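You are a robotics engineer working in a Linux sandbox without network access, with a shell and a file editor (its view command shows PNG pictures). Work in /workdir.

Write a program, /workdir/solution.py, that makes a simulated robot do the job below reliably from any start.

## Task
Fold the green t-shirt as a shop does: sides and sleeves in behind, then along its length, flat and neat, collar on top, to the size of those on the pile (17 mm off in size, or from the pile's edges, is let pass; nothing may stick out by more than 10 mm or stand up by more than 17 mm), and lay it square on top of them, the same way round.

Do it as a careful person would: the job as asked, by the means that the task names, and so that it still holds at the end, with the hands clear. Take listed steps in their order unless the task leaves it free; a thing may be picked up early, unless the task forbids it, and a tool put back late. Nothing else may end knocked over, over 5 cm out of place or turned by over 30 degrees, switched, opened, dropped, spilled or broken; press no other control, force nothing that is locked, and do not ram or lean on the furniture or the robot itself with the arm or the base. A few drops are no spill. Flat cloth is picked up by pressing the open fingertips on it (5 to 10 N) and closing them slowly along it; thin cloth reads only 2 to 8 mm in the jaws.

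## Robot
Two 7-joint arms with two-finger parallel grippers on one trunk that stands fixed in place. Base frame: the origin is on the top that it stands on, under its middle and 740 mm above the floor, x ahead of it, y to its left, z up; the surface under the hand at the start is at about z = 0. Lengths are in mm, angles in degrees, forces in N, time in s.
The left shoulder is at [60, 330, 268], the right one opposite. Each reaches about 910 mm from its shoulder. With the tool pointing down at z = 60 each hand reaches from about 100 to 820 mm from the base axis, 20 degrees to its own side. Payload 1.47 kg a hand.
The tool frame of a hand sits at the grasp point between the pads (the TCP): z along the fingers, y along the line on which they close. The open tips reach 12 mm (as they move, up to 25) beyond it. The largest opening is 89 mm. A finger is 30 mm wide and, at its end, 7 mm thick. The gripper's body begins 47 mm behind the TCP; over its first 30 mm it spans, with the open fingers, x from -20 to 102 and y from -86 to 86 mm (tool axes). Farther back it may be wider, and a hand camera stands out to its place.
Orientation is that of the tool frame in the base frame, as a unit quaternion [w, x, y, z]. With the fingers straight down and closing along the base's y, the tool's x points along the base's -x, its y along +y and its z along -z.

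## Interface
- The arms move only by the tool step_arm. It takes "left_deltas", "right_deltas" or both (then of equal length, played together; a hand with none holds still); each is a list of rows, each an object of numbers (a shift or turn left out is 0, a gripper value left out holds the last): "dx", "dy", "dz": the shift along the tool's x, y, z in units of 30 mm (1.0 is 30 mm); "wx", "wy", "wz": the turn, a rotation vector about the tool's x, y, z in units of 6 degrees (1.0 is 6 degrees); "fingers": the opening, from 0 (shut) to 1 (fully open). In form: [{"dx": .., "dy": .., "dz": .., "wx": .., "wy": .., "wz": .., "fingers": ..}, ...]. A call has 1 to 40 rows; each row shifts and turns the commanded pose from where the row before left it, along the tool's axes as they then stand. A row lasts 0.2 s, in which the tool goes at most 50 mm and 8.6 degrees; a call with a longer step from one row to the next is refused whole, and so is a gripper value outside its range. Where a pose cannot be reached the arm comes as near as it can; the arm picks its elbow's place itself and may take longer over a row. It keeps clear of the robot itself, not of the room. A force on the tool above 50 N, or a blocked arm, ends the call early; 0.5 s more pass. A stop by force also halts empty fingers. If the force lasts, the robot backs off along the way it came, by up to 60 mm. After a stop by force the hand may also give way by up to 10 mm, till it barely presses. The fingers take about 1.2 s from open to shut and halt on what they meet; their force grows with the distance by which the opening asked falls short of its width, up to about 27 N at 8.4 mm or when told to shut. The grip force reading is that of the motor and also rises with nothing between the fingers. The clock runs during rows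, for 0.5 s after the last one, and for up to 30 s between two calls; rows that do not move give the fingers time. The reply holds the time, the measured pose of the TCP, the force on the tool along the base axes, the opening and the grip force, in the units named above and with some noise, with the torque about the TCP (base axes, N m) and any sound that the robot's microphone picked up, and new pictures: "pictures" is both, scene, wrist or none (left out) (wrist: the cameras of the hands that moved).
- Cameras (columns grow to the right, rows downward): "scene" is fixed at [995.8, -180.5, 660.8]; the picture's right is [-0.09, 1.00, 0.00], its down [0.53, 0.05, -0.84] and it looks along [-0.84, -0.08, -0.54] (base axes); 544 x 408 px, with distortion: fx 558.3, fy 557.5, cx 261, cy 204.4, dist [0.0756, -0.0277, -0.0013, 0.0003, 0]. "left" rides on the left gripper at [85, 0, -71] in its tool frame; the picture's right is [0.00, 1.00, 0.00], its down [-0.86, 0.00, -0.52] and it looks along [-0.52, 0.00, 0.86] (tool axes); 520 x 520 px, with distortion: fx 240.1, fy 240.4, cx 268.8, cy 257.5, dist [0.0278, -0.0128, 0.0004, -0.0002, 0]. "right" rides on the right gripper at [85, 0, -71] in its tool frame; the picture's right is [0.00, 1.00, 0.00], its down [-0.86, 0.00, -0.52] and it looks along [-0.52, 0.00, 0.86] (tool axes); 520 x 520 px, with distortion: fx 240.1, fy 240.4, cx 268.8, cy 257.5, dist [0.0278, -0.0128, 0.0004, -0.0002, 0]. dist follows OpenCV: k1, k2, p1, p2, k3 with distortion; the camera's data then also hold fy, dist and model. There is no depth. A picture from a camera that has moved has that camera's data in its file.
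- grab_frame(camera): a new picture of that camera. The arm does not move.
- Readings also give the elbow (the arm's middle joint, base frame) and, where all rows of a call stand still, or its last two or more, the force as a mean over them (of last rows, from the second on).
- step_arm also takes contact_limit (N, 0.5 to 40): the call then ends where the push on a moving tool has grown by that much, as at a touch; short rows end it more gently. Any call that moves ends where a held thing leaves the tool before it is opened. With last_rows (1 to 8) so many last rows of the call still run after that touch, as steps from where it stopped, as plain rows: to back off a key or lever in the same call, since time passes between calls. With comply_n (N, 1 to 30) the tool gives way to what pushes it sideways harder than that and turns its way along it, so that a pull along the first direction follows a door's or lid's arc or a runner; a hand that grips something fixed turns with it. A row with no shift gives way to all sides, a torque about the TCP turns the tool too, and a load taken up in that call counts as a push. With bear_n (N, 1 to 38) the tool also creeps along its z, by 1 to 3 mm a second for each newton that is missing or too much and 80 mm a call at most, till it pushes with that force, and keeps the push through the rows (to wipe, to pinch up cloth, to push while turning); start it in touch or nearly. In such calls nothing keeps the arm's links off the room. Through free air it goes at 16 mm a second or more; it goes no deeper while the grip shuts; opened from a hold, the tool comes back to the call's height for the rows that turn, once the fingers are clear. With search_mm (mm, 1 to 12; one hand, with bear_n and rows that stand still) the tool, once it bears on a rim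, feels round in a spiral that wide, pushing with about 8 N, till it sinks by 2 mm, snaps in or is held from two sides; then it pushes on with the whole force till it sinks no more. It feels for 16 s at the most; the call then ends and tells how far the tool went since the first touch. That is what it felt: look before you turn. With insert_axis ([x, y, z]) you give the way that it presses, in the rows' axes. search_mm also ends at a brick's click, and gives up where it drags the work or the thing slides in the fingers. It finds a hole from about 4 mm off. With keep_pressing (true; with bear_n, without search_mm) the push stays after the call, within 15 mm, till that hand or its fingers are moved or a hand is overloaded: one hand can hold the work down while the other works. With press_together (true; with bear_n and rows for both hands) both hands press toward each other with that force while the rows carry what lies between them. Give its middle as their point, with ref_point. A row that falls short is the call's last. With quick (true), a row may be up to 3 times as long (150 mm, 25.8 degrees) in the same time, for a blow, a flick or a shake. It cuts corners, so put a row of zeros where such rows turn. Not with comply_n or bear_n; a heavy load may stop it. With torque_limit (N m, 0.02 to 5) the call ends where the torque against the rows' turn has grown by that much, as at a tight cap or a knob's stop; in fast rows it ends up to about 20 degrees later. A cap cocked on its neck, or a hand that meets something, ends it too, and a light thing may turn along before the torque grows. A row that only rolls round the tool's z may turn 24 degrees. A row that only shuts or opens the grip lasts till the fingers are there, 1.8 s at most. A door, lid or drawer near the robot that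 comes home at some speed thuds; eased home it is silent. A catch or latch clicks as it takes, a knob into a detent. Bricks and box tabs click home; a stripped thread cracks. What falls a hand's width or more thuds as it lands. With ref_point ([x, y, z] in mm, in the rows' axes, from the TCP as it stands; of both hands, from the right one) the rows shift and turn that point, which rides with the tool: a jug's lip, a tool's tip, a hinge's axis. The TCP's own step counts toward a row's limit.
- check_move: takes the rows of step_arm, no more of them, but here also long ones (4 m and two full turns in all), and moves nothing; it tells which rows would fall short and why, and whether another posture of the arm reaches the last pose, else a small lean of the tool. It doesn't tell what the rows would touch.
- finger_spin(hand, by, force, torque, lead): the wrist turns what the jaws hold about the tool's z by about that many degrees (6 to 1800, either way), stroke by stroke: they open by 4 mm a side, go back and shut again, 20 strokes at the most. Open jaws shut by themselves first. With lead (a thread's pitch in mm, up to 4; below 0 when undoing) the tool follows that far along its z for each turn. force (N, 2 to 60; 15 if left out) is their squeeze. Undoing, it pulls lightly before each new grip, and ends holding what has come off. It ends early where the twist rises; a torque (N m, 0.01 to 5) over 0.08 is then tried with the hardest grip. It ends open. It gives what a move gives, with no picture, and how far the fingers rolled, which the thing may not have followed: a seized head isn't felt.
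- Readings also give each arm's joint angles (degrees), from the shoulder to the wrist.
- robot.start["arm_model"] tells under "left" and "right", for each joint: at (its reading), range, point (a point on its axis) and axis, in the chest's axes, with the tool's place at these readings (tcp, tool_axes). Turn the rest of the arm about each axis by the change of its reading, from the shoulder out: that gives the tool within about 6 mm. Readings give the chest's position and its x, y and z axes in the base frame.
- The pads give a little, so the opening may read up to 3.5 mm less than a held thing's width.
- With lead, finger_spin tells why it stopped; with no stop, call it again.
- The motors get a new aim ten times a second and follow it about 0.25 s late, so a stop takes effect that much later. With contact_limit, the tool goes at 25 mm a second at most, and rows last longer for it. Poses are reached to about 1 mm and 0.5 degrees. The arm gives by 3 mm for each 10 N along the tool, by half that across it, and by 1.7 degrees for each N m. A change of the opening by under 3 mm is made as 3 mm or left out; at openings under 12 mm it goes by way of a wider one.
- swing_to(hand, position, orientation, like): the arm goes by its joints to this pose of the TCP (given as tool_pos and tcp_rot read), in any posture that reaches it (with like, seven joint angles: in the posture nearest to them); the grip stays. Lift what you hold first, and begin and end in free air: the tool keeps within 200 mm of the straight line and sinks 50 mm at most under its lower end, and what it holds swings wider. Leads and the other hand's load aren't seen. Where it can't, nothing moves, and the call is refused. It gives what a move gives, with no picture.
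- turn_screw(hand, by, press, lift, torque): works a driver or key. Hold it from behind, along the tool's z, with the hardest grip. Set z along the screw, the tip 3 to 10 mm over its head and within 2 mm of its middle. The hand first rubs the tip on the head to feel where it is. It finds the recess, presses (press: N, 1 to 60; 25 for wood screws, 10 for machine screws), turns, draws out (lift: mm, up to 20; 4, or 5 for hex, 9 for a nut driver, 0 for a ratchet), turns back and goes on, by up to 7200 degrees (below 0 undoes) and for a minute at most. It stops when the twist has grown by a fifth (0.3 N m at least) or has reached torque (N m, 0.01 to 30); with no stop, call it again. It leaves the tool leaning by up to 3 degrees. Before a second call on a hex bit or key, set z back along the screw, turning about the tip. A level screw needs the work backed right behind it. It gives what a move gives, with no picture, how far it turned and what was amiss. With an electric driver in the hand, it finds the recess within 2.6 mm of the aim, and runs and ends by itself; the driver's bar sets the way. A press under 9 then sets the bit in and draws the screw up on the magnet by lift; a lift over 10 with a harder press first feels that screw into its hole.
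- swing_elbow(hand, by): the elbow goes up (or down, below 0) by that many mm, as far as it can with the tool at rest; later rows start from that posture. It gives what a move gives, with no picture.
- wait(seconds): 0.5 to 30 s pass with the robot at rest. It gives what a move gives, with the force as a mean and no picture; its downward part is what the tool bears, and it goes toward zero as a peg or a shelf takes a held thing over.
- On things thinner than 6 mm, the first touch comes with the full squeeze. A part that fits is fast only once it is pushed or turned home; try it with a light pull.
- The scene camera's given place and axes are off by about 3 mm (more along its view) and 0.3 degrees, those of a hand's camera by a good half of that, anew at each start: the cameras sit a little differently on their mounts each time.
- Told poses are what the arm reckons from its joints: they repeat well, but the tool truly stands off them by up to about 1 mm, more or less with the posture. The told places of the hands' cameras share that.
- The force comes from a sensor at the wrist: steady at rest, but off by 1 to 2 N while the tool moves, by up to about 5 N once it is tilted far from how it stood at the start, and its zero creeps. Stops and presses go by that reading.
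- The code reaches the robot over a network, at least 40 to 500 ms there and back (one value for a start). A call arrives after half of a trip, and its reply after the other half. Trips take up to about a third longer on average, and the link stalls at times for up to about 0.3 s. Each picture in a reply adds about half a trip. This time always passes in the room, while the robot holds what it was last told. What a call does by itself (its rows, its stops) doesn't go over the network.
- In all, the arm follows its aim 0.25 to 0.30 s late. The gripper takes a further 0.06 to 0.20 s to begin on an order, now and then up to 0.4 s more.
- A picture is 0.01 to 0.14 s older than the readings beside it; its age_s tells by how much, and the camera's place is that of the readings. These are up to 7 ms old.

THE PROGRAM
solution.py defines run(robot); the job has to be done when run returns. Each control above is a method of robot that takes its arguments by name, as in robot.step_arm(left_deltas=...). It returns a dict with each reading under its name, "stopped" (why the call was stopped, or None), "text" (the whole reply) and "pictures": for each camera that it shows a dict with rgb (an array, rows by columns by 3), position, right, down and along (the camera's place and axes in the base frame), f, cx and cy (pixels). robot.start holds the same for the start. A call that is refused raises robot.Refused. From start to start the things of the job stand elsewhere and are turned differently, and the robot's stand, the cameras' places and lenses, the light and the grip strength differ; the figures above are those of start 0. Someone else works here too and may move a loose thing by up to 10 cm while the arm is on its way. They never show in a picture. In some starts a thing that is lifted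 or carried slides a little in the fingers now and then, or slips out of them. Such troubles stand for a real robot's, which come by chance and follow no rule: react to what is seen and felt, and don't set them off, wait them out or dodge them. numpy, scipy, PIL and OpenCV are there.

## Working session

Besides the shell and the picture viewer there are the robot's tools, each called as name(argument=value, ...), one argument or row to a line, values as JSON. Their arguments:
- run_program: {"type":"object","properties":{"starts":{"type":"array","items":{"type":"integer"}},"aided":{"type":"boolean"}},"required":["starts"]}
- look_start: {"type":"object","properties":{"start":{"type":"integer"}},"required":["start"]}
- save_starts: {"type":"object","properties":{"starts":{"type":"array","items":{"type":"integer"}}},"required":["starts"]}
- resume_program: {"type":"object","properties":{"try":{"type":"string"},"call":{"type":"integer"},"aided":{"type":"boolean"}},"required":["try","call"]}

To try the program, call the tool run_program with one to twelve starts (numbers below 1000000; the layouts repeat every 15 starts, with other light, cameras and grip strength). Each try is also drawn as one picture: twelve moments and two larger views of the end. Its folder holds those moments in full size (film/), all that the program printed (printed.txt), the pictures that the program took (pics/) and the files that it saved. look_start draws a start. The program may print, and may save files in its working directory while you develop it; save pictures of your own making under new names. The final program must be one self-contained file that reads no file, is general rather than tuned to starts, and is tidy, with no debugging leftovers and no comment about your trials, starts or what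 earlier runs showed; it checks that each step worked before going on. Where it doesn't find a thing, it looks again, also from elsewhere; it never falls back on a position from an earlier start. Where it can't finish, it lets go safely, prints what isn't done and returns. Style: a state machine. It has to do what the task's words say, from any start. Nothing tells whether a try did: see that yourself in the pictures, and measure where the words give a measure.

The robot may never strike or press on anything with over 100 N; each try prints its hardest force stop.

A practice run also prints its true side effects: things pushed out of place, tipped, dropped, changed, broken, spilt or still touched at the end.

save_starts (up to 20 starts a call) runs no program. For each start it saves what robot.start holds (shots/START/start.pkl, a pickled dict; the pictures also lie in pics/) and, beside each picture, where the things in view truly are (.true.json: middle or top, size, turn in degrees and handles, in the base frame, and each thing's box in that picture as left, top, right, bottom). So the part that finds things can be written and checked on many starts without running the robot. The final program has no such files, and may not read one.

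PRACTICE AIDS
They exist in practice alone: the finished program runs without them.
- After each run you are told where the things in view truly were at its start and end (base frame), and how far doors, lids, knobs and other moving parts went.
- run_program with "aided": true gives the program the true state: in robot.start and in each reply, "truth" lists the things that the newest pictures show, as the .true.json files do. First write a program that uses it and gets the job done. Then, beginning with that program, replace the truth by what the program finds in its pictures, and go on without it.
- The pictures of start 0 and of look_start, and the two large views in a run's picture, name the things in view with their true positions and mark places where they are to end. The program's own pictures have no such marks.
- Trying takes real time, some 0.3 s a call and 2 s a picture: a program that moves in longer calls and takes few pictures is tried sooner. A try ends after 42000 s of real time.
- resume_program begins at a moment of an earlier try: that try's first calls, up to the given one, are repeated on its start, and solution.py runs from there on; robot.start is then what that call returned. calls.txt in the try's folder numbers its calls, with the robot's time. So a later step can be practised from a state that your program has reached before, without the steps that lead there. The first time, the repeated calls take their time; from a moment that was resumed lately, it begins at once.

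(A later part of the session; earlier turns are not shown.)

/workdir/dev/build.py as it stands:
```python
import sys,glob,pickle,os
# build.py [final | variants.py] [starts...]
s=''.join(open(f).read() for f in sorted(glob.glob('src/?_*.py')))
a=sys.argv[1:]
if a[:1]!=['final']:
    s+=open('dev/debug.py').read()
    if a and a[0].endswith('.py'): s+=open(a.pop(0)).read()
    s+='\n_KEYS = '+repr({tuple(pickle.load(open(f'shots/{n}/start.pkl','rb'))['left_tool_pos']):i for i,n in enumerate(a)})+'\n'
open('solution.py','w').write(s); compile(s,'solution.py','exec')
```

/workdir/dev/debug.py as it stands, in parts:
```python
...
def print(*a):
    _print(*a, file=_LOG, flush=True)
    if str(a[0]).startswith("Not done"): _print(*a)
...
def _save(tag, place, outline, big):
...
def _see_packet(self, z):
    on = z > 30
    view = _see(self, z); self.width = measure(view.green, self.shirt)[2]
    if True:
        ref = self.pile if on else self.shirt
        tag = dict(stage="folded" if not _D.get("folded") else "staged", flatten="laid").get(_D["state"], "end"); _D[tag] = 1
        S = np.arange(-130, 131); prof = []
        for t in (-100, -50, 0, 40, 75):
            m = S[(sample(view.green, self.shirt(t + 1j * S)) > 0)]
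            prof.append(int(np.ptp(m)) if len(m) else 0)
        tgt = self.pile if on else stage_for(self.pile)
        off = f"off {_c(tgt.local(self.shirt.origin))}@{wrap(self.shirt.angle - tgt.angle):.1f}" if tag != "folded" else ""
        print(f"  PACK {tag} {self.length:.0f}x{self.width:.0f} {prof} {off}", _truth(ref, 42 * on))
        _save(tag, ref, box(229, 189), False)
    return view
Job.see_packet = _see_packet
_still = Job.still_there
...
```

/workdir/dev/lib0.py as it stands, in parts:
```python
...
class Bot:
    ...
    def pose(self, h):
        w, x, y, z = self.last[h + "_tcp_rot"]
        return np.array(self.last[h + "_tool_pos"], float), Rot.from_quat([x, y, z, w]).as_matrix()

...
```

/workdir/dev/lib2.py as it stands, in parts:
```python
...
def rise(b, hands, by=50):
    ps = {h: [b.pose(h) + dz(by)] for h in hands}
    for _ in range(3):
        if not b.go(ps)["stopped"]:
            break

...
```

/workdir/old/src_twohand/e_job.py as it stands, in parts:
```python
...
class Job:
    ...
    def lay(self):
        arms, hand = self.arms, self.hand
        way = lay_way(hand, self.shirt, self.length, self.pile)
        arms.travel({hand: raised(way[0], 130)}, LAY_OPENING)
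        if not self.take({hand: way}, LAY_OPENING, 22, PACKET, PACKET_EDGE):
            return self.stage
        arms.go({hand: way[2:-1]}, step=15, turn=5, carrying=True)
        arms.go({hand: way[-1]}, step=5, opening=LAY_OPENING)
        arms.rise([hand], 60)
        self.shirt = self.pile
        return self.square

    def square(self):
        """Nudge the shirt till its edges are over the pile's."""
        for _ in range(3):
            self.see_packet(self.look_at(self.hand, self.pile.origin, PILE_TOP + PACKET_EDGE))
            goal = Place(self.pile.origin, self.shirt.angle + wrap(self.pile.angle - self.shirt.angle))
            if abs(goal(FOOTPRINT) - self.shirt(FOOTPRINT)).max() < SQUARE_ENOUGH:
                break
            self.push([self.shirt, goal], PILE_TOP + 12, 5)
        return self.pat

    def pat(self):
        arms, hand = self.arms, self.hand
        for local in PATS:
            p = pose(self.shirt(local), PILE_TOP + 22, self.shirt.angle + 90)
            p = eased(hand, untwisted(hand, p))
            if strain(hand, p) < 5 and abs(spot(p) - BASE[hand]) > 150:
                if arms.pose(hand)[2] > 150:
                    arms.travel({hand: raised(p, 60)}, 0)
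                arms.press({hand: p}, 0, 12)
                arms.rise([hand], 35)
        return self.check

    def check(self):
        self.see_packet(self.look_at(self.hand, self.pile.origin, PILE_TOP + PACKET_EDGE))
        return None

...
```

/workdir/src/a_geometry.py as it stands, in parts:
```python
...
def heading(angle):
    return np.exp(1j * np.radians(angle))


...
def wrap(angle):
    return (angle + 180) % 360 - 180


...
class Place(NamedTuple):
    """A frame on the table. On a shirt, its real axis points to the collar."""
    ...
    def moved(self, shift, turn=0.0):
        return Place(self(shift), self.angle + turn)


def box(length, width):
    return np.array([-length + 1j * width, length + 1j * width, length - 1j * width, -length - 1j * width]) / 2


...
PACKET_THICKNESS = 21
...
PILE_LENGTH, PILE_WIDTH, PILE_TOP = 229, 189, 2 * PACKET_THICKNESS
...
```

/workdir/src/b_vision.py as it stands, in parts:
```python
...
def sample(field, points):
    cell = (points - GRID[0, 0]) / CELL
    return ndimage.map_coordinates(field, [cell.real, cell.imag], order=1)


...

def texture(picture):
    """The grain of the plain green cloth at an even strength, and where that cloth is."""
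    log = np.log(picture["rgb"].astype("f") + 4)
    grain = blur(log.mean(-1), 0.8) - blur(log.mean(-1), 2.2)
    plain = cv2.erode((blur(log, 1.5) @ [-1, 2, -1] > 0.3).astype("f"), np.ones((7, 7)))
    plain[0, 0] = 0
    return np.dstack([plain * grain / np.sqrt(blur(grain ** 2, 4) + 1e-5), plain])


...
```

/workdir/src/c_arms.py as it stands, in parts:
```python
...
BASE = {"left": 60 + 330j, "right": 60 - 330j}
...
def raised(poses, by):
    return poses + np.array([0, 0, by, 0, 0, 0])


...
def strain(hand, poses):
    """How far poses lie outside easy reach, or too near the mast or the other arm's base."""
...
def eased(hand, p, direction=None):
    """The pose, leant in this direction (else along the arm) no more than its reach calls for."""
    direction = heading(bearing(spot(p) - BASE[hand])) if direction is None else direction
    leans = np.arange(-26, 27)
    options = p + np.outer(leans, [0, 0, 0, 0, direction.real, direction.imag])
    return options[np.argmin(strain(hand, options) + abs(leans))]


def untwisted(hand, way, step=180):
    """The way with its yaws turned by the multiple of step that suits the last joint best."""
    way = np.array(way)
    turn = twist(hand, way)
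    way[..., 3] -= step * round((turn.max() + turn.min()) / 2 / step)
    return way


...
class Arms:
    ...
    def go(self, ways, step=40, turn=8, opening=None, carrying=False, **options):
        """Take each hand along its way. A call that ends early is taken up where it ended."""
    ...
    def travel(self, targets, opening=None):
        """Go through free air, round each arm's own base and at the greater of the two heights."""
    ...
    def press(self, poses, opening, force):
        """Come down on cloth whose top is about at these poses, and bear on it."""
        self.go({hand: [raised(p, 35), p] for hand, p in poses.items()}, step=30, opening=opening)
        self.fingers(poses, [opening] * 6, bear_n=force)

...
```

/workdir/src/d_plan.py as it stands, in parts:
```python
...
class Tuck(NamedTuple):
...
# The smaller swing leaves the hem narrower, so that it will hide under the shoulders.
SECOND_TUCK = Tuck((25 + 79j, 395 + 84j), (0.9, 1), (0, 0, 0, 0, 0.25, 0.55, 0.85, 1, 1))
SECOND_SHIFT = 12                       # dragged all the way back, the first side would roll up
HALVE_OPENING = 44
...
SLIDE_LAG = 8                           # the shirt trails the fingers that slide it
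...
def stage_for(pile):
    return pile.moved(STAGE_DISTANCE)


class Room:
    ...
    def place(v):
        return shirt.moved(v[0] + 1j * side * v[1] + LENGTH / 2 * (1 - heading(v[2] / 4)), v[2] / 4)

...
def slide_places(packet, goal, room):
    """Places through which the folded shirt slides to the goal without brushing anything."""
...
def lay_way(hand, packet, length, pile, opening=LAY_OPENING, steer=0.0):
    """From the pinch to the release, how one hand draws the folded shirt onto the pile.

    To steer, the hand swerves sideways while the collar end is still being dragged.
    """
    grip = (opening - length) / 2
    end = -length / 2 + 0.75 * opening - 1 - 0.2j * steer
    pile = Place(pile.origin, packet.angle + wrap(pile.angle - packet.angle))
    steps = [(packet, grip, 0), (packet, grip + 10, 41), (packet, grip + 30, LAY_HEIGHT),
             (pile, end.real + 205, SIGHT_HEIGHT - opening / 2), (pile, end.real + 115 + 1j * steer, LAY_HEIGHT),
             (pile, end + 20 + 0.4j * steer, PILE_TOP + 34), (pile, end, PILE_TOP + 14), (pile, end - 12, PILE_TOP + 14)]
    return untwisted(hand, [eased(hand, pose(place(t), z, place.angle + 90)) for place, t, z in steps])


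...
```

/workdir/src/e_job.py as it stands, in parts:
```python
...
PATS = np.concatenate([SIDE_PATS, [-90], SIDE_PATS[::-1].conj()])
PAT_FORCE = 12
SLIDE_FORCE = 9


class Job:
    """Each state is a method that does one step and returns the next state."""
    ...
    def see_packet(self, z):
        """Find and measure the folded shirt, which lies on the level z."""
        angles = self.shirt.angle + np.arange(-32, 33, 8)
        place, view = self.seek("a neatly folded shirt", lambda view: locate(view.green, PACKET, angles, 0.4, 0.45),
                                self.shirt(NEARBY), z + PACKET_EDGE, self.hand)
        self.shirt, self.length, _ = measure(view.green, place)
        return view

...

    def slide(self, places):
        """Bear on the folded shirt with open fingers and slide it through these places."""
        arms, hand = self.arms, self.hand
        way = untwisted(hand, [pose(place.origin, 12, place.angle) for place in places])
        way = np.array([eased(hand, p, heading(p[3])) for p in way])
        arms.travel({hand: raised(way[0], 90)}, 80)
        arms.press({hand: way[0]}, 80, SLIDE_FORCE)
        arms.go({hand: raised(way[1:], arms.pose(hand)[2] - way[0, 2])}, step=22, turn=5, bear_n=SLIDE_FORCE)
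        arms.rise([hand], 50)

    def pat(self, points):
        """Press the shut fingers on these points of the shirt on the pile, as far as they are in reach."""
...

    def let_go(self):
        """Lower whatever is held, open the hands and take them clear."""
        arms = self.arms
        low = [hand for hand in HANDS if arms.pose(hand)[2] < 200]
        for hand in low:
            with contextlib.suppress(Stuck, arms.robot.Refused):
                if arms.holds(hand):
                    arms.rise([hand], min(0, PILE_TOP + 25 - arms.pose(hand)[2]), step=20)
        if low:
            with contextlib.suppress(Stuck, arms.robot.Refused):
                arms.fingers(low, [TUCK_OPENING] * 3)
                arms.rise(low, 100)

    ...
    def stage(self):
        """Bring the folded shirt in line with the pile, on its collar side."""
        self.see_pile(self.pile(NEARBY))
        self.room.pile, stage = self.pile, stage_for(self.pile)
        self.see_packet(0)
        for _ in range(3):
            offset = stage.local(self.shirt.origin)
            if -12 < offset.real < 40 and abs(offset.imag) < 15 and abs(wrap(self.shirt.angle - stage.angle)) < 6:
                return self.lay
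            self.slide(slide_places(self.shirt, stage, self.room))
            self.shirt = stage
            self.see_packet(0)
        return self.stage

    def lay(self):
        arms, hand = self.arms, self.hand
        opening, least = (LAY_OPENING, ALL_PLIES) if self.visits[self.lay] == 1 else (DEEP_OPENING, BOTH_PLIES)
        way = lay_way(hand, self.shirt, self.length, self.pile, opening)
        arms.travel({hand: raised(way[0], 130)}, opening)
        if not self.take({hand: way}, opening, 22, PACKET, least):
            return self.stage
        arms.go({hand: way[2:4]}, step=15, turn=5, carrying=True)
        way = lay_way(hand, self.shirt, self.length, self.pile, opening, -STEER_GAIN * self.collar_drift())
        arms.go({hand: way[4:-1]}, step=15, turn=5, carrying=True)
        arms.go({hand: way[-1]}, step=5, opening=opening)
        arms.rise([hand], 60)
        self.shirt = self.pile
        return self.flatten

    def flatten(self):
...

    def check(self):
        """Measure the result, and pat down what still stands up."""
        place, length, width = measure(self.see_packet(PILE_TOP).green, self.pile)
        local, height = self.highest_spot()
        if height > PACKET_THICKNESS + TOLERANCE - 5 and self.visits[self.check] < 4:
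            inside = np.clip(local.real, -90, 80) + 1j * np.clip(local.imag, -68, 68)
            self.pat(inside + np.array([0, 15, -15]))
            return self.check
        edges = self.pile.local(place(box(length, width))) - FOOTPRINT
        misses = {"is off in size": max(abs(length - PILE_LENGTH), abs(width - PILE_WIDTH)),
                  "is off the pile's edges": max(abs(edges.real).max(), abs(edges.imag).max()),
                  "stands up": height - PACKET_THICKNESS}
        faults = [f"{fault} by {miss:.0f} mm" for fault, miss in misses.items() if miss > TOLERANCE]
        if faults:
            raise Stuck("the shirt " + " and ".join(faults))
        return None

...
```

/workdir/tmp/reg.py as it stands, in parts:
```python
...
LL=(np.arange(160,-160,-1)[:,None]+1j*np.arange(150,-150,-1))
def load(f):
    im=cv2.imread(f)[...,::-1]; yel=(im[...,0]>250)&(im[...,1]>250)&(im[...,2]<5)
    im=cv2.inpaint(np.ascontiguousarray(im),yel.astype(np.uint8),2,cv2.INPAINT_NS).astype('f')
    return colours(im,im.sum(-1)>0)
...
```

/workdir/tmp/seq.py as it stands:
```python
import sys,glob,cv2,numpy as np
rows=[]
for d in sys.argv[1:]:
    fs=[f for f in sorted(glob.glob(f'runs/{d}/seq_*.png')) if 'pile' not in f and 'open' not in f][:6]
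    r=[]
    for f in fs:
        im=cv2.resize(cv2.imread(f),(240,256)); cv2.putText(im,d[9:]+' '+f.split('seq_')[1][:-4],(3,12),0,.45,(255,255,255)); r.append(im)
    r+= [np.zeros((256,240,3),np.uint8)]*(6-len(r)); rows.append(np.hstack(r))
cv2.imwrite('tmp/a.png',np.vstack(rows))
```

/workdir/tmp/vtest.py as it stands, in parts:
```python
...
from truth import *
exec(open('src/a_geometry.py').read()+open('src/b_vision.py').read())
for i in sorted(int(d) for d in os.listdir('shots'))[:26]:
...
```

```bash
cd /workdir && cat > tmp/reg2.py <<'E'
import sys,re,glob,pickle
exec(''.join(open(f).read() for f in sorted(glob.glob('src/?_*.py'))))
exec('LL='+open('tmp/reg.py').read().split('LL=')[1].split('R=[]')[0])
R,N=pickle.load(open('tmp/reg.pkl','rb')); X=[]
for r,n in zip(R,N):
    s=open(f'runs/{n}/log.txt').read(); m=re.findall(r'FIT pile ok \((.*?),(.*?)\)@(\S+)',s)[-1]; pile=Place(complex(float(m[0]),float(m[1])),float(m[2]))
    hand='left' if pile.origin.imag>0 else 'right'; w=lay_way(hand,stage_for(pile),229,pile)
    lean=(w[:,4]+1j*w[:,5])/heading(pile.angle)
    g=ndimage.binary_fill_holes(ndimage.binary_opening(load(f'runs/{n}/top_laid.png')[0],iterations=2)); L=LL[g]
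    mid=lambda a,b:(lambda y:(y.max()+y.min())/2)(L.imag[(L.real>a)&(L.real<b)])
    X.append((int(n.split('start')[1])%15,n[:3],lean.imag.round().astype(int)[[0,2,3,4,5]].tolist(),round(wrap(w[0,3]-pile.angle)),round(r[0]-r[2]),mid(60,90),r[7]))
import itertools
for k,g in itertools.groupby(sorted(X),key=lambda x:x[0]):
    g=list(g); print(k,g[-1][2],g[-1][3],' '.join(f"[d{x[4]} {x[5]:.0f}>{x[6]:.0f}]" for x in g))
A=np.array([x[5:] for x in X]); print(A.std(0),(A[:,1]-A[:,0]).mean(),(A[:,1]-A[:,0]).std())
E
python3 tmp/reg2.py
```

```text
0 [0, 0, 0, 0, 0] 90 [d-2 6>8] [d20 10>10] [d-21 -10>-10]
1 [0, 0, 0, 0, -8] 90 [d-8 1>1] [d-9 -9>-9] [d-16 -7>-6] [d-2 -5>-4]
2 [0, 0, 0, 0, -4] 90 [d16 2>2] [d-2 -10>-10] [d-9 4>4] [d-14 -4>-8]
3 [0, 0, 0, 0, 0] 90 [d-12 -8>-8] [d-6 4>4]
4 [0, 0, 0, 0, 0] 90 [d-22 1>2] [d-4 3>4] [d-20 2>4] [d0 5>6]
5 [0, 0, 0, 0, -7] 90 [d-10 -6>-8] [d-36 -2>-2]
6 [0, 0, 0, 0, 0] 90 [d-20 0>-1] [d-18 2>2]
7 [0, 0, 0, 0, -5] 90 [d18 -8>-8] [d-6 -4>-4]
8 [0, 0, 0, 0, 2] -90 [d-24 8>9] [d2 -0>-0] [d-21 6>5] [d-32 -12>-13]
9 [0, 0, 0, 0, 0] 90 [d-12 5>4] [d-15 5>7] [d-4 4>3]
10 [0, 0, 0, 0, -3] 90 [d-12 -6>-8] [d18 14>12] [d-27 -2>-3] [d-22 -12>-14]
11 [0, 0, 0, 0, -2] 90 [d-15 2>3]
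12 [0, 0, 0, 0, 0] 90 [d2 5>6] [d-3 2>2]
13 [0, 0, 0, 0, -6] 90 [d-12 -2>-1] [d4 -6>-7] [d-8 -4>-2] [d-10 5>2]
14 [0, 0, 0, 0, 0] 90 [d3 -6>-2] [d-18 -2>-2] [d-21 -4>-4]
[6.07932243 6.30945891] 0.10227272727272728 1.4560982478658562
```

```bash
cd /workdir && cat dev/res.py; grep -E "^\[" runs/052_start250/log.txt | tail -4
```

```text
"""res.py TRY STATE variantfile ['dict(...)']: build a solution that resumes TRY just before STATE; prints the call number"""
import sys,re,glob
tr,state,vf=sys.argv[1:4]; extra=sys.argv[4] if len(sys.argv)>4 else '{}'
L=open(f'runs/{tr}/log.txt').read().split('\n'); F={}
for l in L:
    m=re.match(r'\[(\d+)\|\d+\] (\w+)',l)
    if m and m[2]==(state if state!='END' else 'withdraw'): clock=float(m[1]); break
    m=re.match(r'  FIT (\w+) ok \((-?\d+),(-?\d+)\)@([-\d.]+)',l)
    if m: F[m[1]]=F['last' if m[1]!='pile' else 'pile']=(complex(int(m[2]),int(m[3])),float(m[4]))
F.setdefault('open',F['last'])
C=[l.split() for l in open(f'runs/{tr}/calls.txt') if l[0].isdigit()]
call=max(int(c[0]) for c in C if abs(float(c[1])-clock)<=0.55 and c[3]=='grab_frame') if state!='stage' else max(int(c[0]) for c in C if abs(float(c[1])-clock)<=0.55)
s=''.join(open(f).read() for f in sorted(glob.glob('src/?_*.py')))+open('dev/debug.py').read()+open(vf).read()
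s+=f'''
_KEYS = {{}}
VARIANTS = [{extra}]
_F = {{k: Place(*v) for k, v in {F!r}.items()}}
_init = Job.__init__
def _resumed(self, robot):
    robot.start.setdefault("pictures", {{}})
    _init(self, robot); self.pile, self.shirt = _F["pile"], _F["last"]
    self.side = far_side(_F["open"]); self.room = Room(_F["open"], self.pile)
    self.hand = "left" if self.pile.origin.imag > -100 else "right"
    if "{state}" == "stage": self.shirt = self.shirt.moved(181)
    _D["folded"] = "{state}" in ("lay", "square", "pat", "END")
    self.find_shirt = getattr(self, dict(lay="stage", END="finish").get("{state}", "{state}"))
Job.__init__ = _resumed
'''
open('solution.py','w').write(s); compile(s,'s','exec'); print('call',call)
[128|1213] stage
[177|1632] lay
[205|2072] flatten
[284|2940] check
```

```bash
cd /workdir && sed -i "s/if state!='stage' else/if state not in('stage','flatten') else/; s/    if \"{state}\" == \"stage\": self.shirt = self.shirt.moved(181)/&\n    if \"{state}\" == \"flatten\": self.shirt = self.pile/" dev/res.py && cat > dev/v10.py <<'E'

STATIONS = np.array([80, 45, 10, -25, -60, -90])
def side_edges(green, pile, side):
    across = np.arange(60, 140)
    band = STATIONS[:, None, None] + np.arange(-15, 16, 5)[:, None] + 1j * side * across
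    return 60 + (sample(green, pile(band)) > -0.5).cumprod(-1).sum(-1).max(-1)
def flatten(self):
    arms, hand = self.arms, self.hand
    _D["job"], _D["state"] = self, "flatten"
    for over in OVER:
        green = self.see_packet(PILE_TOP).green
        print("  EDGES", side_edges(green, self.pile, 1), side_edges(green, self.pile, -1))
        if over is None: break
        for side in (1, -1):
            for t, edge in zip(STATIONS, side_edges(green, self.pile, side)):
                if edge > 97:
                    way = untwisted(hand, [pose(self.pile(t + 1j * side * y), PILE_TOP + Z, self.pile.angle) for y in (edge + 20, 94.5 + 7 - over)])
                    way = np.array([eased(hand, p) for p in way])
                    if arms.pose(hand)[2] > 150: arms.travel({hand: raised(way[0], 60)}, 0)
                    arms.go({hand: [raised(way[0], 45), way[0]]}, step=25)
                    arms.go({hand: way[1]}, step=6)
                    print("   push", side, t, edge, np.round(arms.pose(hand)[2:], 1), arms.readings[hand + "_ft_force"])
                    arms.go({hand: [way[0], raised(way[0], 45)]}, step=20)
    self.pat(PATS)
    green = self.see_packet(PILE_TOP).green
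    print("  EDGES", side_edges(green, self.pile, 1), side_edges(green, self.pile, -1))
    return self.check
Job.flatten = flatten
OVER, Z = (8, 16, None), 2
E
python3 dev/res.py 052_start250 flatten dev/v10.py
```

```text
call 109
```

resume_program(
  try="052_start250",
  call=109,
  aided=true,
)

```text
start 250: the program ran to its end; ended at 370 s after 107 calls; force stops 0; side effects: none; picture: runs/053_start250/film.png
truly, at the start (base frame, mm): green t-shirt middle [315.0, 102.0, 2.0], its own corners (two of the hem, then the upper outer ends) [[159.0, -137.0, 2.0], [492.0, -121.0, 2.0], [561.0, 228.0, 3.0], [57.0, 205.0, 3.0]], the middle of its top edge [305.0, 305.0, 2.0], 100% lying open; folded blue t-shirt middle [241.0, 507.0, 31.0], turned -66.0 degrees; folded yellow t-shirt middle [254.0, 503.0, 10.0], turned -69.0 degrees
truly, at the end (base frame, mm): green t-shirt middle [241.0, 499.0, 52.0], its own corners (two of the hem, then the upper outer ends) [[329.0, 561.0, 52.0], [341.0, 523.0, 54.0], [254.0, 566.0, 51.0], [308.0, 461.0, 55.0]], the middle of its top edge [341.0, 533.0, 54.0], 27% lying open
```

```bash
cd /workdir; cut -c1-190 runs/053_start250/log.txt; python3 tmp/seq.py 053_start250
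```

```text
{}
  FIT packet ok (249,502)@20.4 0.94/0.05 
  PACK laid 226x190 [162, 166, 176, 185, 189] off (5,-7)@-4.2  own (102,11)(98,-28)(36,47)(42,-70) neck (101,-14) top 36 blue (0,0)@-1
  EDGES [83 84 84 84 81 81] [110 107 102  97  92  88]
   push -1 80 110 [44.4 24.6  0.   0. ] [0.2, 0.1, -0.2]
   push -1 45 107 [43.8 24.6  0.   0. ] [0.2, -0.4, 0.0]
   push -1 10 102 [43.7 24.6  0.   0. ] [-0.1, -0.4, -0.2]
  FIT packet ok (248,504)@21.6 0.93/0.04 
  PACK laid 226x184 [160, 166, 170, 177, 182] off (4,-5)@-3.0  own (102,11)(98,-27)(35,48)(42,-70) neck (101,-14) top 36 blue (0,0)@-1
  EDGES [83 84 84 84 81 81] [103 101  94  95  91  88]
   push -1 80 103 [43.7 24.6  0.  -0.2] [-0.1, -0.2, -0.4]
   push -1 45 101 [43.8 24.8  0.1  0. ] [0.1, -0.4, -0.5]
  FIT packet ok (248,504)@22.9 0.94/0.05 
  PACK laid 227x180 [161, 167, 172, 170, 173] off (4,-5)@-1.7  own (102,11)(97,-24)(35,48)(43,-68) neck (101,-15) top 36 blue (0,0)@-1
  EDGES [83 84 84 82 81 81] [95 92 95 96 91 89]
  FIT packet ok (247,501)@20.8 0.94/0.03 
  PACK laid 226x190 [165, 168, 177, 185, 190] off (4,-6)@-3.8  own (102,12)(98,-27)(36,48)(42,-70) neck (102,-18) top 26 blue (1,-0)@-1
  EDGES [85 84 84 84 82 83] [108 107 102  98  92  89]
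[360|1965] check
  FIT packet ok (247,501)@20.7 0.94/0.03 
  PACK end 226x191 [165, 168, 176, 185, 189] off (4,-6)@-3.9  own (102,12)(98,-27)(36,48)(42,-70) neck (102,-18) top 26 blue (1,-0)@-1
  HIGH 27.0 (-51,37) true 26.0
```

View /workdir/tmp/a.png

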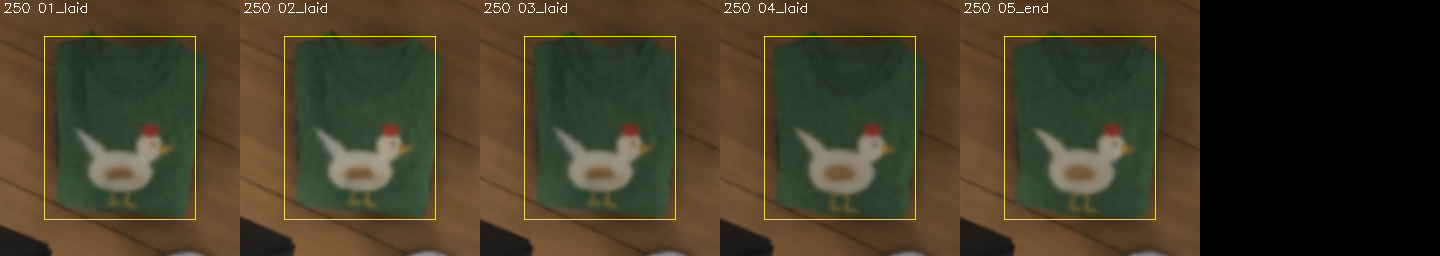

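```bash
cd /workdir && cat > dev/v10.py <<'E'

STATIONS = np.array([80, 45, 10, -25, -60, -90])
def side_edges(green, pile, side):
    across = np.arange(60, 140)
    band = STATIONS[:, None, None] + np.arange(-15, 16, 5)[:, None] + 1j * side * across
    return 60 + (sample(green, pile(band)) > -0.5).cumprod(-1).sum(-1).max(-1)
def _edges(self):
    green = self.see_packet(PILE_TOP).green
    E = {s: side_edges(green, self.pile, s) for s in (1, -1)}; print("  EDGES", E[1], E[-1]); return E
def _trim(self, E, over):
    arms, hand = self.arms, self.hand
    for side in (1, -1):
        for t, edge in zip(STATIONS, E[side]):
            if edge > 99:
                way = untwisted(hand, [pose(self.pile(t + 1j * side * y), PILE_TOP + 2, self.pile.angle) for y in (edge + 20, 94.5 + 7 - over)])
                way = np.array([eased(hand, p) for p in way])
                if arms.pose(hand)[2] > 150: arms.travel({hand: raised(way[0], 60)}, 0)
                arms.go({hand: [raised(way[0], 45), way[0]]}, step=25)
                arms.go({hand: way[1]}, step=6)
                arms.go({hand: [way[0], raised(way[0], 45)]}, step=20)
def _draw(self, at, by, opening, force):
    arms, hand = self.arms, self.hand
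    way = untwisted(hand, [pose(self.shirt(at + d), PILE_TOP + 22, self.pile.angle + 90) for d in (0, by)])
    way = np.array([eased(hand, p, heading(p[3])) for p in way])
    arms.travel({hand: raised(way[0], 60)}, opening)
    arms.press({hand: way[0]}, opening, force)
    arms.go({hand: raised(way[1:], arms.pose(hand)[2] - way[0, 2])}, step=4, bear_n=force)
    print("   draw", at, by, force, np.round(arms.pose(hand)[2:], 1), arms.readings[hand + "_ft_force"])
    arms.rise([hand], 50)
def flatten(self):
    _D["job"], _D["state"] = self, "flatten"
    E = _edges(self)
    for a in DRAWS:
        _draw(self, *a); E = _edges(self)
    if PAT:
        self.pat(PATS); E = _edges(self)
        _trim(self, E, 11); _edges(self)
Job.flatten = flatten
DRAWS, PAT = [(55 + 45j, 20j, 50, 3), (55 + 45j, 20j, 50, 10)], False
E
python3 dev/res.py 052_start250 flatten dev/v10.py
```

```text
call 109
```

resume_program(
  try="052_start250",
  call=109,
  aided=true,
)

```text
start 250: the program ran to its end; ended at 279 s after 45 calls; force stops 0; side effects: none; picture: runs/054_start250/film.png
truly, at the start (base frame, mm): green t-shirt middle [315.0, 102.0, 2.0], its own corners (two of the hem, then the upper outer ends) [[159.0, -137.0, 2.0], [492.0, -121.0, 2.0], [561.0, 228.0, 3.0], [57.0, 205.0, 3.0]], the middle of its top edge [305.0, 305.0, 2.0], 100% lying open; folded blue t-shirt middle [241.0, 507.0, 31.0], turned -66.0 degrees; folded yellow t-shirt middle [254.0, 503.0, 10.0], turned -69.0 degrees
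truly, at the end (base frame, mm): green t-shirt middle [239.0, 508.0, 54.0], its own corners (two of the hem, then the upper outer ends) [[325.0, 570.0, 51.0], [342.0, 524.0, 51.0], [251.0, 570.0, 51.0], [308.0, 475.0, 55.0]], the middle of its top edge [329.0, 565.0, 54.0], 26% lying open; folded blue t-shirt middle [241.0, 507.0, 31.0], turned -66.0 degrees; folded yellow t-shirt middle [254.0, 503.0, 10.0], turned -69.0 degrees
```

```bash
cd /workdir; grep -v FIT runs/054_start250/log.txt | cut -c1-190; python3 tmp/seq.py 054_start250
```

```text
{}
  PACK laid 224x190 [161, 166, 176, 184, 188] off (5,-7)@-4.1  own (102,11)(98,-28)(36,47)(42,-70) neck (101,-14) top 36 blue (0,0)@-1
  EDGES [83 84 84 84 81 81] [110 107 102  97  92  88]
   draw (55+45j) 20j 3 [ 5.09e+01  1.15e+02 -2.00e-01 -1.00e-01] [0.1, -1.3, 1.2]
  PACK laid 228x192 [159, 169, 175, 185, 191] off (5,-2)@-1.2  own (103,16)(98,-28)(35,50)(44,-64) neck (103,-1) top 35 blue (0,0)@-1
  EDGES [94 93 89 85 83 83] [101  98  96  91  90  88]
   draw (55+45j) 20j 10 [4.710e+01 1.145e+02 3.000e-01 1.000e-01] [1.7, -4.0, 7.3]
  PACK laid 229x196 [150, 173, 181, 191, 195] off (7,-2)@3.3  own (103,22)(99,-27)(35,53)(48,-57) neck (104,16) top 42 blue (0,0)@-1
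  EDGES [102 101  97  93  88  85] [97 95 91 91 89 87]
```

View /workdir/tmp/a.png

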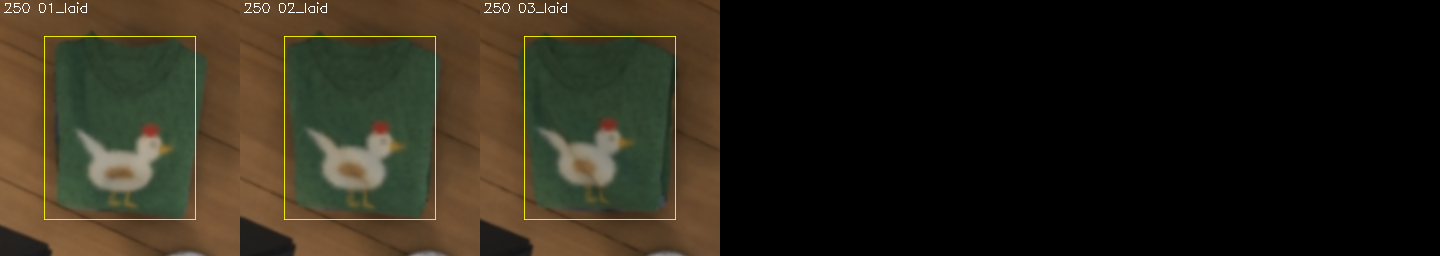

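```bash
cd /workdir && grep -h "end = -length\|end + 205\|end.real + 205" runs/039_start0/solution.py; cat > tmp/reg3.py <<'E'
import re,pickle,numpy as np
R,N=pickle.load(open('tmp/reg.pkl','rb')); X=[]
for r,n in zip(R,N):
    s=open(f'runs/{n}/log.txt').read(); L=float(re.findall(r'PACK staged (\d+)',s)[-1])
    op=47 if 'LAY_OPENING' in s else 42 if n[:3]=='052' else 40; c={'039':6,'046':3,'048':3,'052':1}[n[:3]]
    end=-L/2+.75*op-c; p=re.findall(r'pinch \[\(([-\d.]+), ([\d.]+), (\S+), (\S+)\)\]',s)[-1]
    X.append((r[6]-end-205,L,op,float(p[1]),r[9]-end,r[9],int(n[:3])))
X=np.array(X); print(X.mean(0).round(1),X.std(0).round(1))
for k in (39,46,48,52): print(k,X[X[:,6]==k].mean(0).round(1))
for cols in ([],[0],[1],[2],[0,1],[0,2],[1,2],[0,1,2],[0,1,2,3]):
    A=np.column_stack([X[:,cols]-X[:,cols].mean(0),np.ones(len(X))]); c=np.linalg.lstsq(A,X[:,4],rcond=None)[0]; print(cols,c.round(2),np.std(X[:,4]-A@c,ddof=len(c)).round(1))
E
python3 tmp/reg3.py
```

```text
    end = -length / 2 + LAY_OPENING - 16
    steps = [(packet, grip, 0), (packet, grip + 10, 41), (packet, grip + 30, LAY_HEIGHT), (pile, end + 205, SIGHT_HEIGHT),
[145.8 231.4  41.5   6.7  87.4  -0.4  46.3] [4.9 2.9 2.4 0.8 5.2 4.8 4.7]
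39 [147.5 233.9  40.    6.2  89.8  -3.2  39. ]
46 [147.  230.9  40.    6.5  89.8   1.4  46. ]
48 [143.  231.2  43.5   7.   82.4  -3.6  48. ]
52 [146.  229.4  42.    7.1  88.5   4.3  52. ]
[] [87.44] 5.2
[0] [ 0.7  87.44] 4.0
[1] [ 0.3  87.44] 5.2
[2] [-1.46 87.44] 3.9
[0, 1] [ 7.100e-01 -4.000e-02  8.744e+01] 4.0
[0, 2] [ 0.46 -0.98 87.44] 3.4
[1, 2] [ 0.21 -1.44 87.44] 3.9
[0, 1, 2] [ 4.600e-01  2.000e-02 -9.800e-01  8.744e+01] 3.5
[0, 1, 2, 3] [ 4.300e-01 -3.000e-02 -9.500e-01 -1.190e+00  8.744e+01] 3.4
```

```bash
cd /workdir && python3 - <<'E'
s=open('src/d_plan.py').read()
s=s.replace("end = -length / 2 + 0.75 * opening - 1 - 0.2j * steer","end = opening - PILE_LENGTH / 2 - 15 - 0.2j * steer")
s=s.replace("Tuck((25 + 79j, 395 + 84j)","Tuck((25 + 78j, 395 + 84j)").replace("SECOND_SHIFT = 12 ","SECOND_SHIFT = 14 ")
open('src/d_plan.py','w').write(s)

s=open('src/b_vision.py').read()
s=s.replace('''def texture(picture):''','''def overhangs(field, pile, side, stations):
    """How far the cloth reaches beyond this side of the pile, at these distances along it."""
    bands = stations[:, None, None] + np.arange(-15, 16, 5)[:, None] + 1j * side * np.arange(140)
    return (sample(field, pile(bands[..., 70:])) > -0.5).cumprod(-1).sum(-1).max(-1) + 70 - PILE_WIDTH / 2


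def texture(picture):''').replace("np.arange(140)\n    return (sample(field, pile(bands[..., 70:])) > -0.5).cumprod(-1).sum(-1).max(-1) + 70 - PILE_WIDTH / 2","np.arange(140)\n    return np.where(sample(field, pile(bands)) > 0, abs(bands.imag), 0).max((1, 2)) - PILE_WIDTH / 2")
open('src/b_vision.py','w').write(s)

s=open('src/e_job.py').read()
s=s.replace("SLIDE_FORCE = 9\n","""SLIDE_FORCE = 9
DRAW_FORCE = 3
EDGE_STATIONS = np.array([80, 45, 10, -25])
""")
a=s.index("    def slide(self, places):"); b=s.index("    def let_go")
s=s[:a]+'''    def slide(self, places, top, opening, force, step):
        """Bear on the folded shirt with open fingers and slide them through these places."""
        arms, hand = self.arms, self.hand
        way = untwisted(hand, [pose(place.origin, top, place.angle) for place in places])
        way = np.array([eased(hand, p, heading(p[3])) for p in way])
        arms.travel({hand: raised(way[0], 90)}, opening)
        arms.press({hand: way[0]}, opening, force)
        arms.go({hand: raised(way[1:], arms.pose(hand)[2] - top)}, step=step, turn=5, bear_n=force)
        arms.rise([hand], 50)

    def reach(self, point, z):
        """The pose of the shut fingers at this point of the pile, which the hand comes near. None if out of reach."""
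        arms, hand = self.arms, self.hand
        p = eased(hand, untwisted(hand, pose(point, z, self.pile.angle)))
        if strain(hand, p) > 5 or abs(point - BASE[hand]) < 150:
            return None
        if arms.pose(hand)[2] > 150 or abs(p[3] - arms.pose(hand)[3]) > 90:
            arms.travel({hand: raised(p, 60)}, 0)
        return p

    def pat(self, points):
        for point in self.shirt(np.array(points)):
            p = self.reach(point, PILE_TOP + PACKET_THICKNESS)
            if p is not None:
                self.arms.press({self.hand: p}, 0, PAT_FORCE)
                self.arms.rise([self.hand], 35)

    def push_in(self, side, station, overhang):
        """Push an edge that overhangs the pile in from the side."""
        p = self.reach(self.pile(station + 1j * side * (PILE_WIDTH / 2 - 3)), PILE_TOP + 2)
        if p is not None:
            outside = p + pose(1j * side * (overhang + 23) * heading(self.pile.angle), 0, 0)
            self.arms.go({self.hand: [raised(outside, 50), outside]}, step=25)
            self.arms.go({self.hand: p}, step=6)
            self.arms.go({self.hand: [outside, raised(outside, 50)]}, step=20)

'''+s[b:]
s=s.replace("self.slide(slide_places(self.shirt, stage, self.room))","self.slide(slide_places(self.shirt, stage, self.room), 12, 80, SLIDE_FORCE, step=22)")
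a=s.index("        return self.flatten\n"); b=s.index("    def check(self):")
s=s[:a]+'''        return self.square

    def square(self):
        """Draw the collar end across if it has come to lie to one side."""
        green = self.see_packet(PILE_TOP).green
        over = {side: overhangs(green, self.pile, side, EDGE_STATIONS[:2]).max() for side in (1, -1)}
        short = min(over, key=over.get)
        miss = min(-over[short], (over[-short] - over[short]) / 2)
        if miss < 6 or self.visits[self.square] > 1:
            return self.flatten
        places = [self.shirt.moved(55 + 1j * short * across, 90) for across in (45, 45 + SLIDE_LAG + min(miss - 2, 13))]
        self.slide(places, PILE_TOP + PACKET_THICKNESS, 50, DRAW_FORCE, step=4)
        return self.square

    def flatten(self):
        self.pat(PATS)
        return self.trim

    def trim(self):
        green = self.see_packet(PILE_TOP).green
        for side in (1, -1):
            for station, overhang in zip(EDGE_STATIONS, overhangs(green, self.pile, side, EDGE_STATIONS)):
                if overhang > 6:
                    self.push_in(side, station, overhang)
        return self.check

'''+s[b:]
s=s.replace("""            self.pat(inside + np.array([0, 15, -15]))
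            return self.check""","""            self.pat(inside + np.array([0, 15, -15]))
            return self.trim""")
open('src/e_job.py','w').write(s)
s=open('dev/debug.py').read()
s=s.replace('flatten="laid")','square="laid" if not _D.get("laid") else "drawn", trim="patted")')
s=s.replace("        _save(tag, ref, box(229, 189), False)\n","        _save(tag, ref, box(229, 189), False)\n        if on: print('  OVER', tag, *[overhangs(view.green, self.pile, s, EDGE_STATIONS).round().astype(int) for s in (1, -1)])\n")
open('dev/debug.py','w').write(s)
E
grep -A4 "def overhangs" src/b_vision.py; sed -i "s/('stage','flatten')/('stage','flatten','square')/; s/== \"flatten\": self/in (\"flatten\", \"square\"): self/; s/dict(lay=\"stage\", /dict(lay=\"stage\", flatten=\"square\", /" dev/res.py; echo > dev/v0.py; cat tmp/stat.py; python3 dev/build.py && echo built
```

```text
def overhangs(field, pile, side, stations):
    """How far the cloth reaches beyond this side of the pile, at these distances along it."""
    bands = stations[:, None, None] + np.arange(-15, 16, 5)[:, None] + 1j * side * np.arange(140)
    return np.where(sample(field, pile(bands)) > 0, abs(bands.imag), 0).max((1, 2)) - PILE_WIDTH / 2

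import sys,glob,re
for r in sys.argv[1:]:
  for d in sorted(glob.glob(f'runs/{r}_start*'),key=lambda d:int(d.split('start')[1])):
    s=open(d+'/log.txt').read(); o=[]
    for l in s.split('\n'):
        m=re.match(r'  FIT (half|strip) ok .*top (\d+)',l)
        if m: o.append(f'{m[1][0]}{m[2]}')
        m=re.match(r'  (pinch|EMPTY) (.*)',l)
        if m: o.append('/'.join(str(p[1]) for p in eval(m[2].replace('np.float64',''))))
        m=re.match(r'  PACK (\w+) (\d+x\d+).*top (\d+)',l)
        if m: o.append(f'{m[1][0].upper()}{m[2]}^{m[3]}')
    print(d[5:8],d[14:],*o)
built
```

```bash
cd /workdir && wc -l src/*.py solution.py && ls runs | tail -3 && python3 -c "import ast;ast.parse(open('solution.py').read())"
```

```text
    88 src/a_geometry.py
   175 src/b_vision.py
   229 src/c_arms.py
   198 src/d_plan.py
   321 src/e_job.py
  1175 solution.py
  2186 total
052_start263
053_start250
054_start250
```

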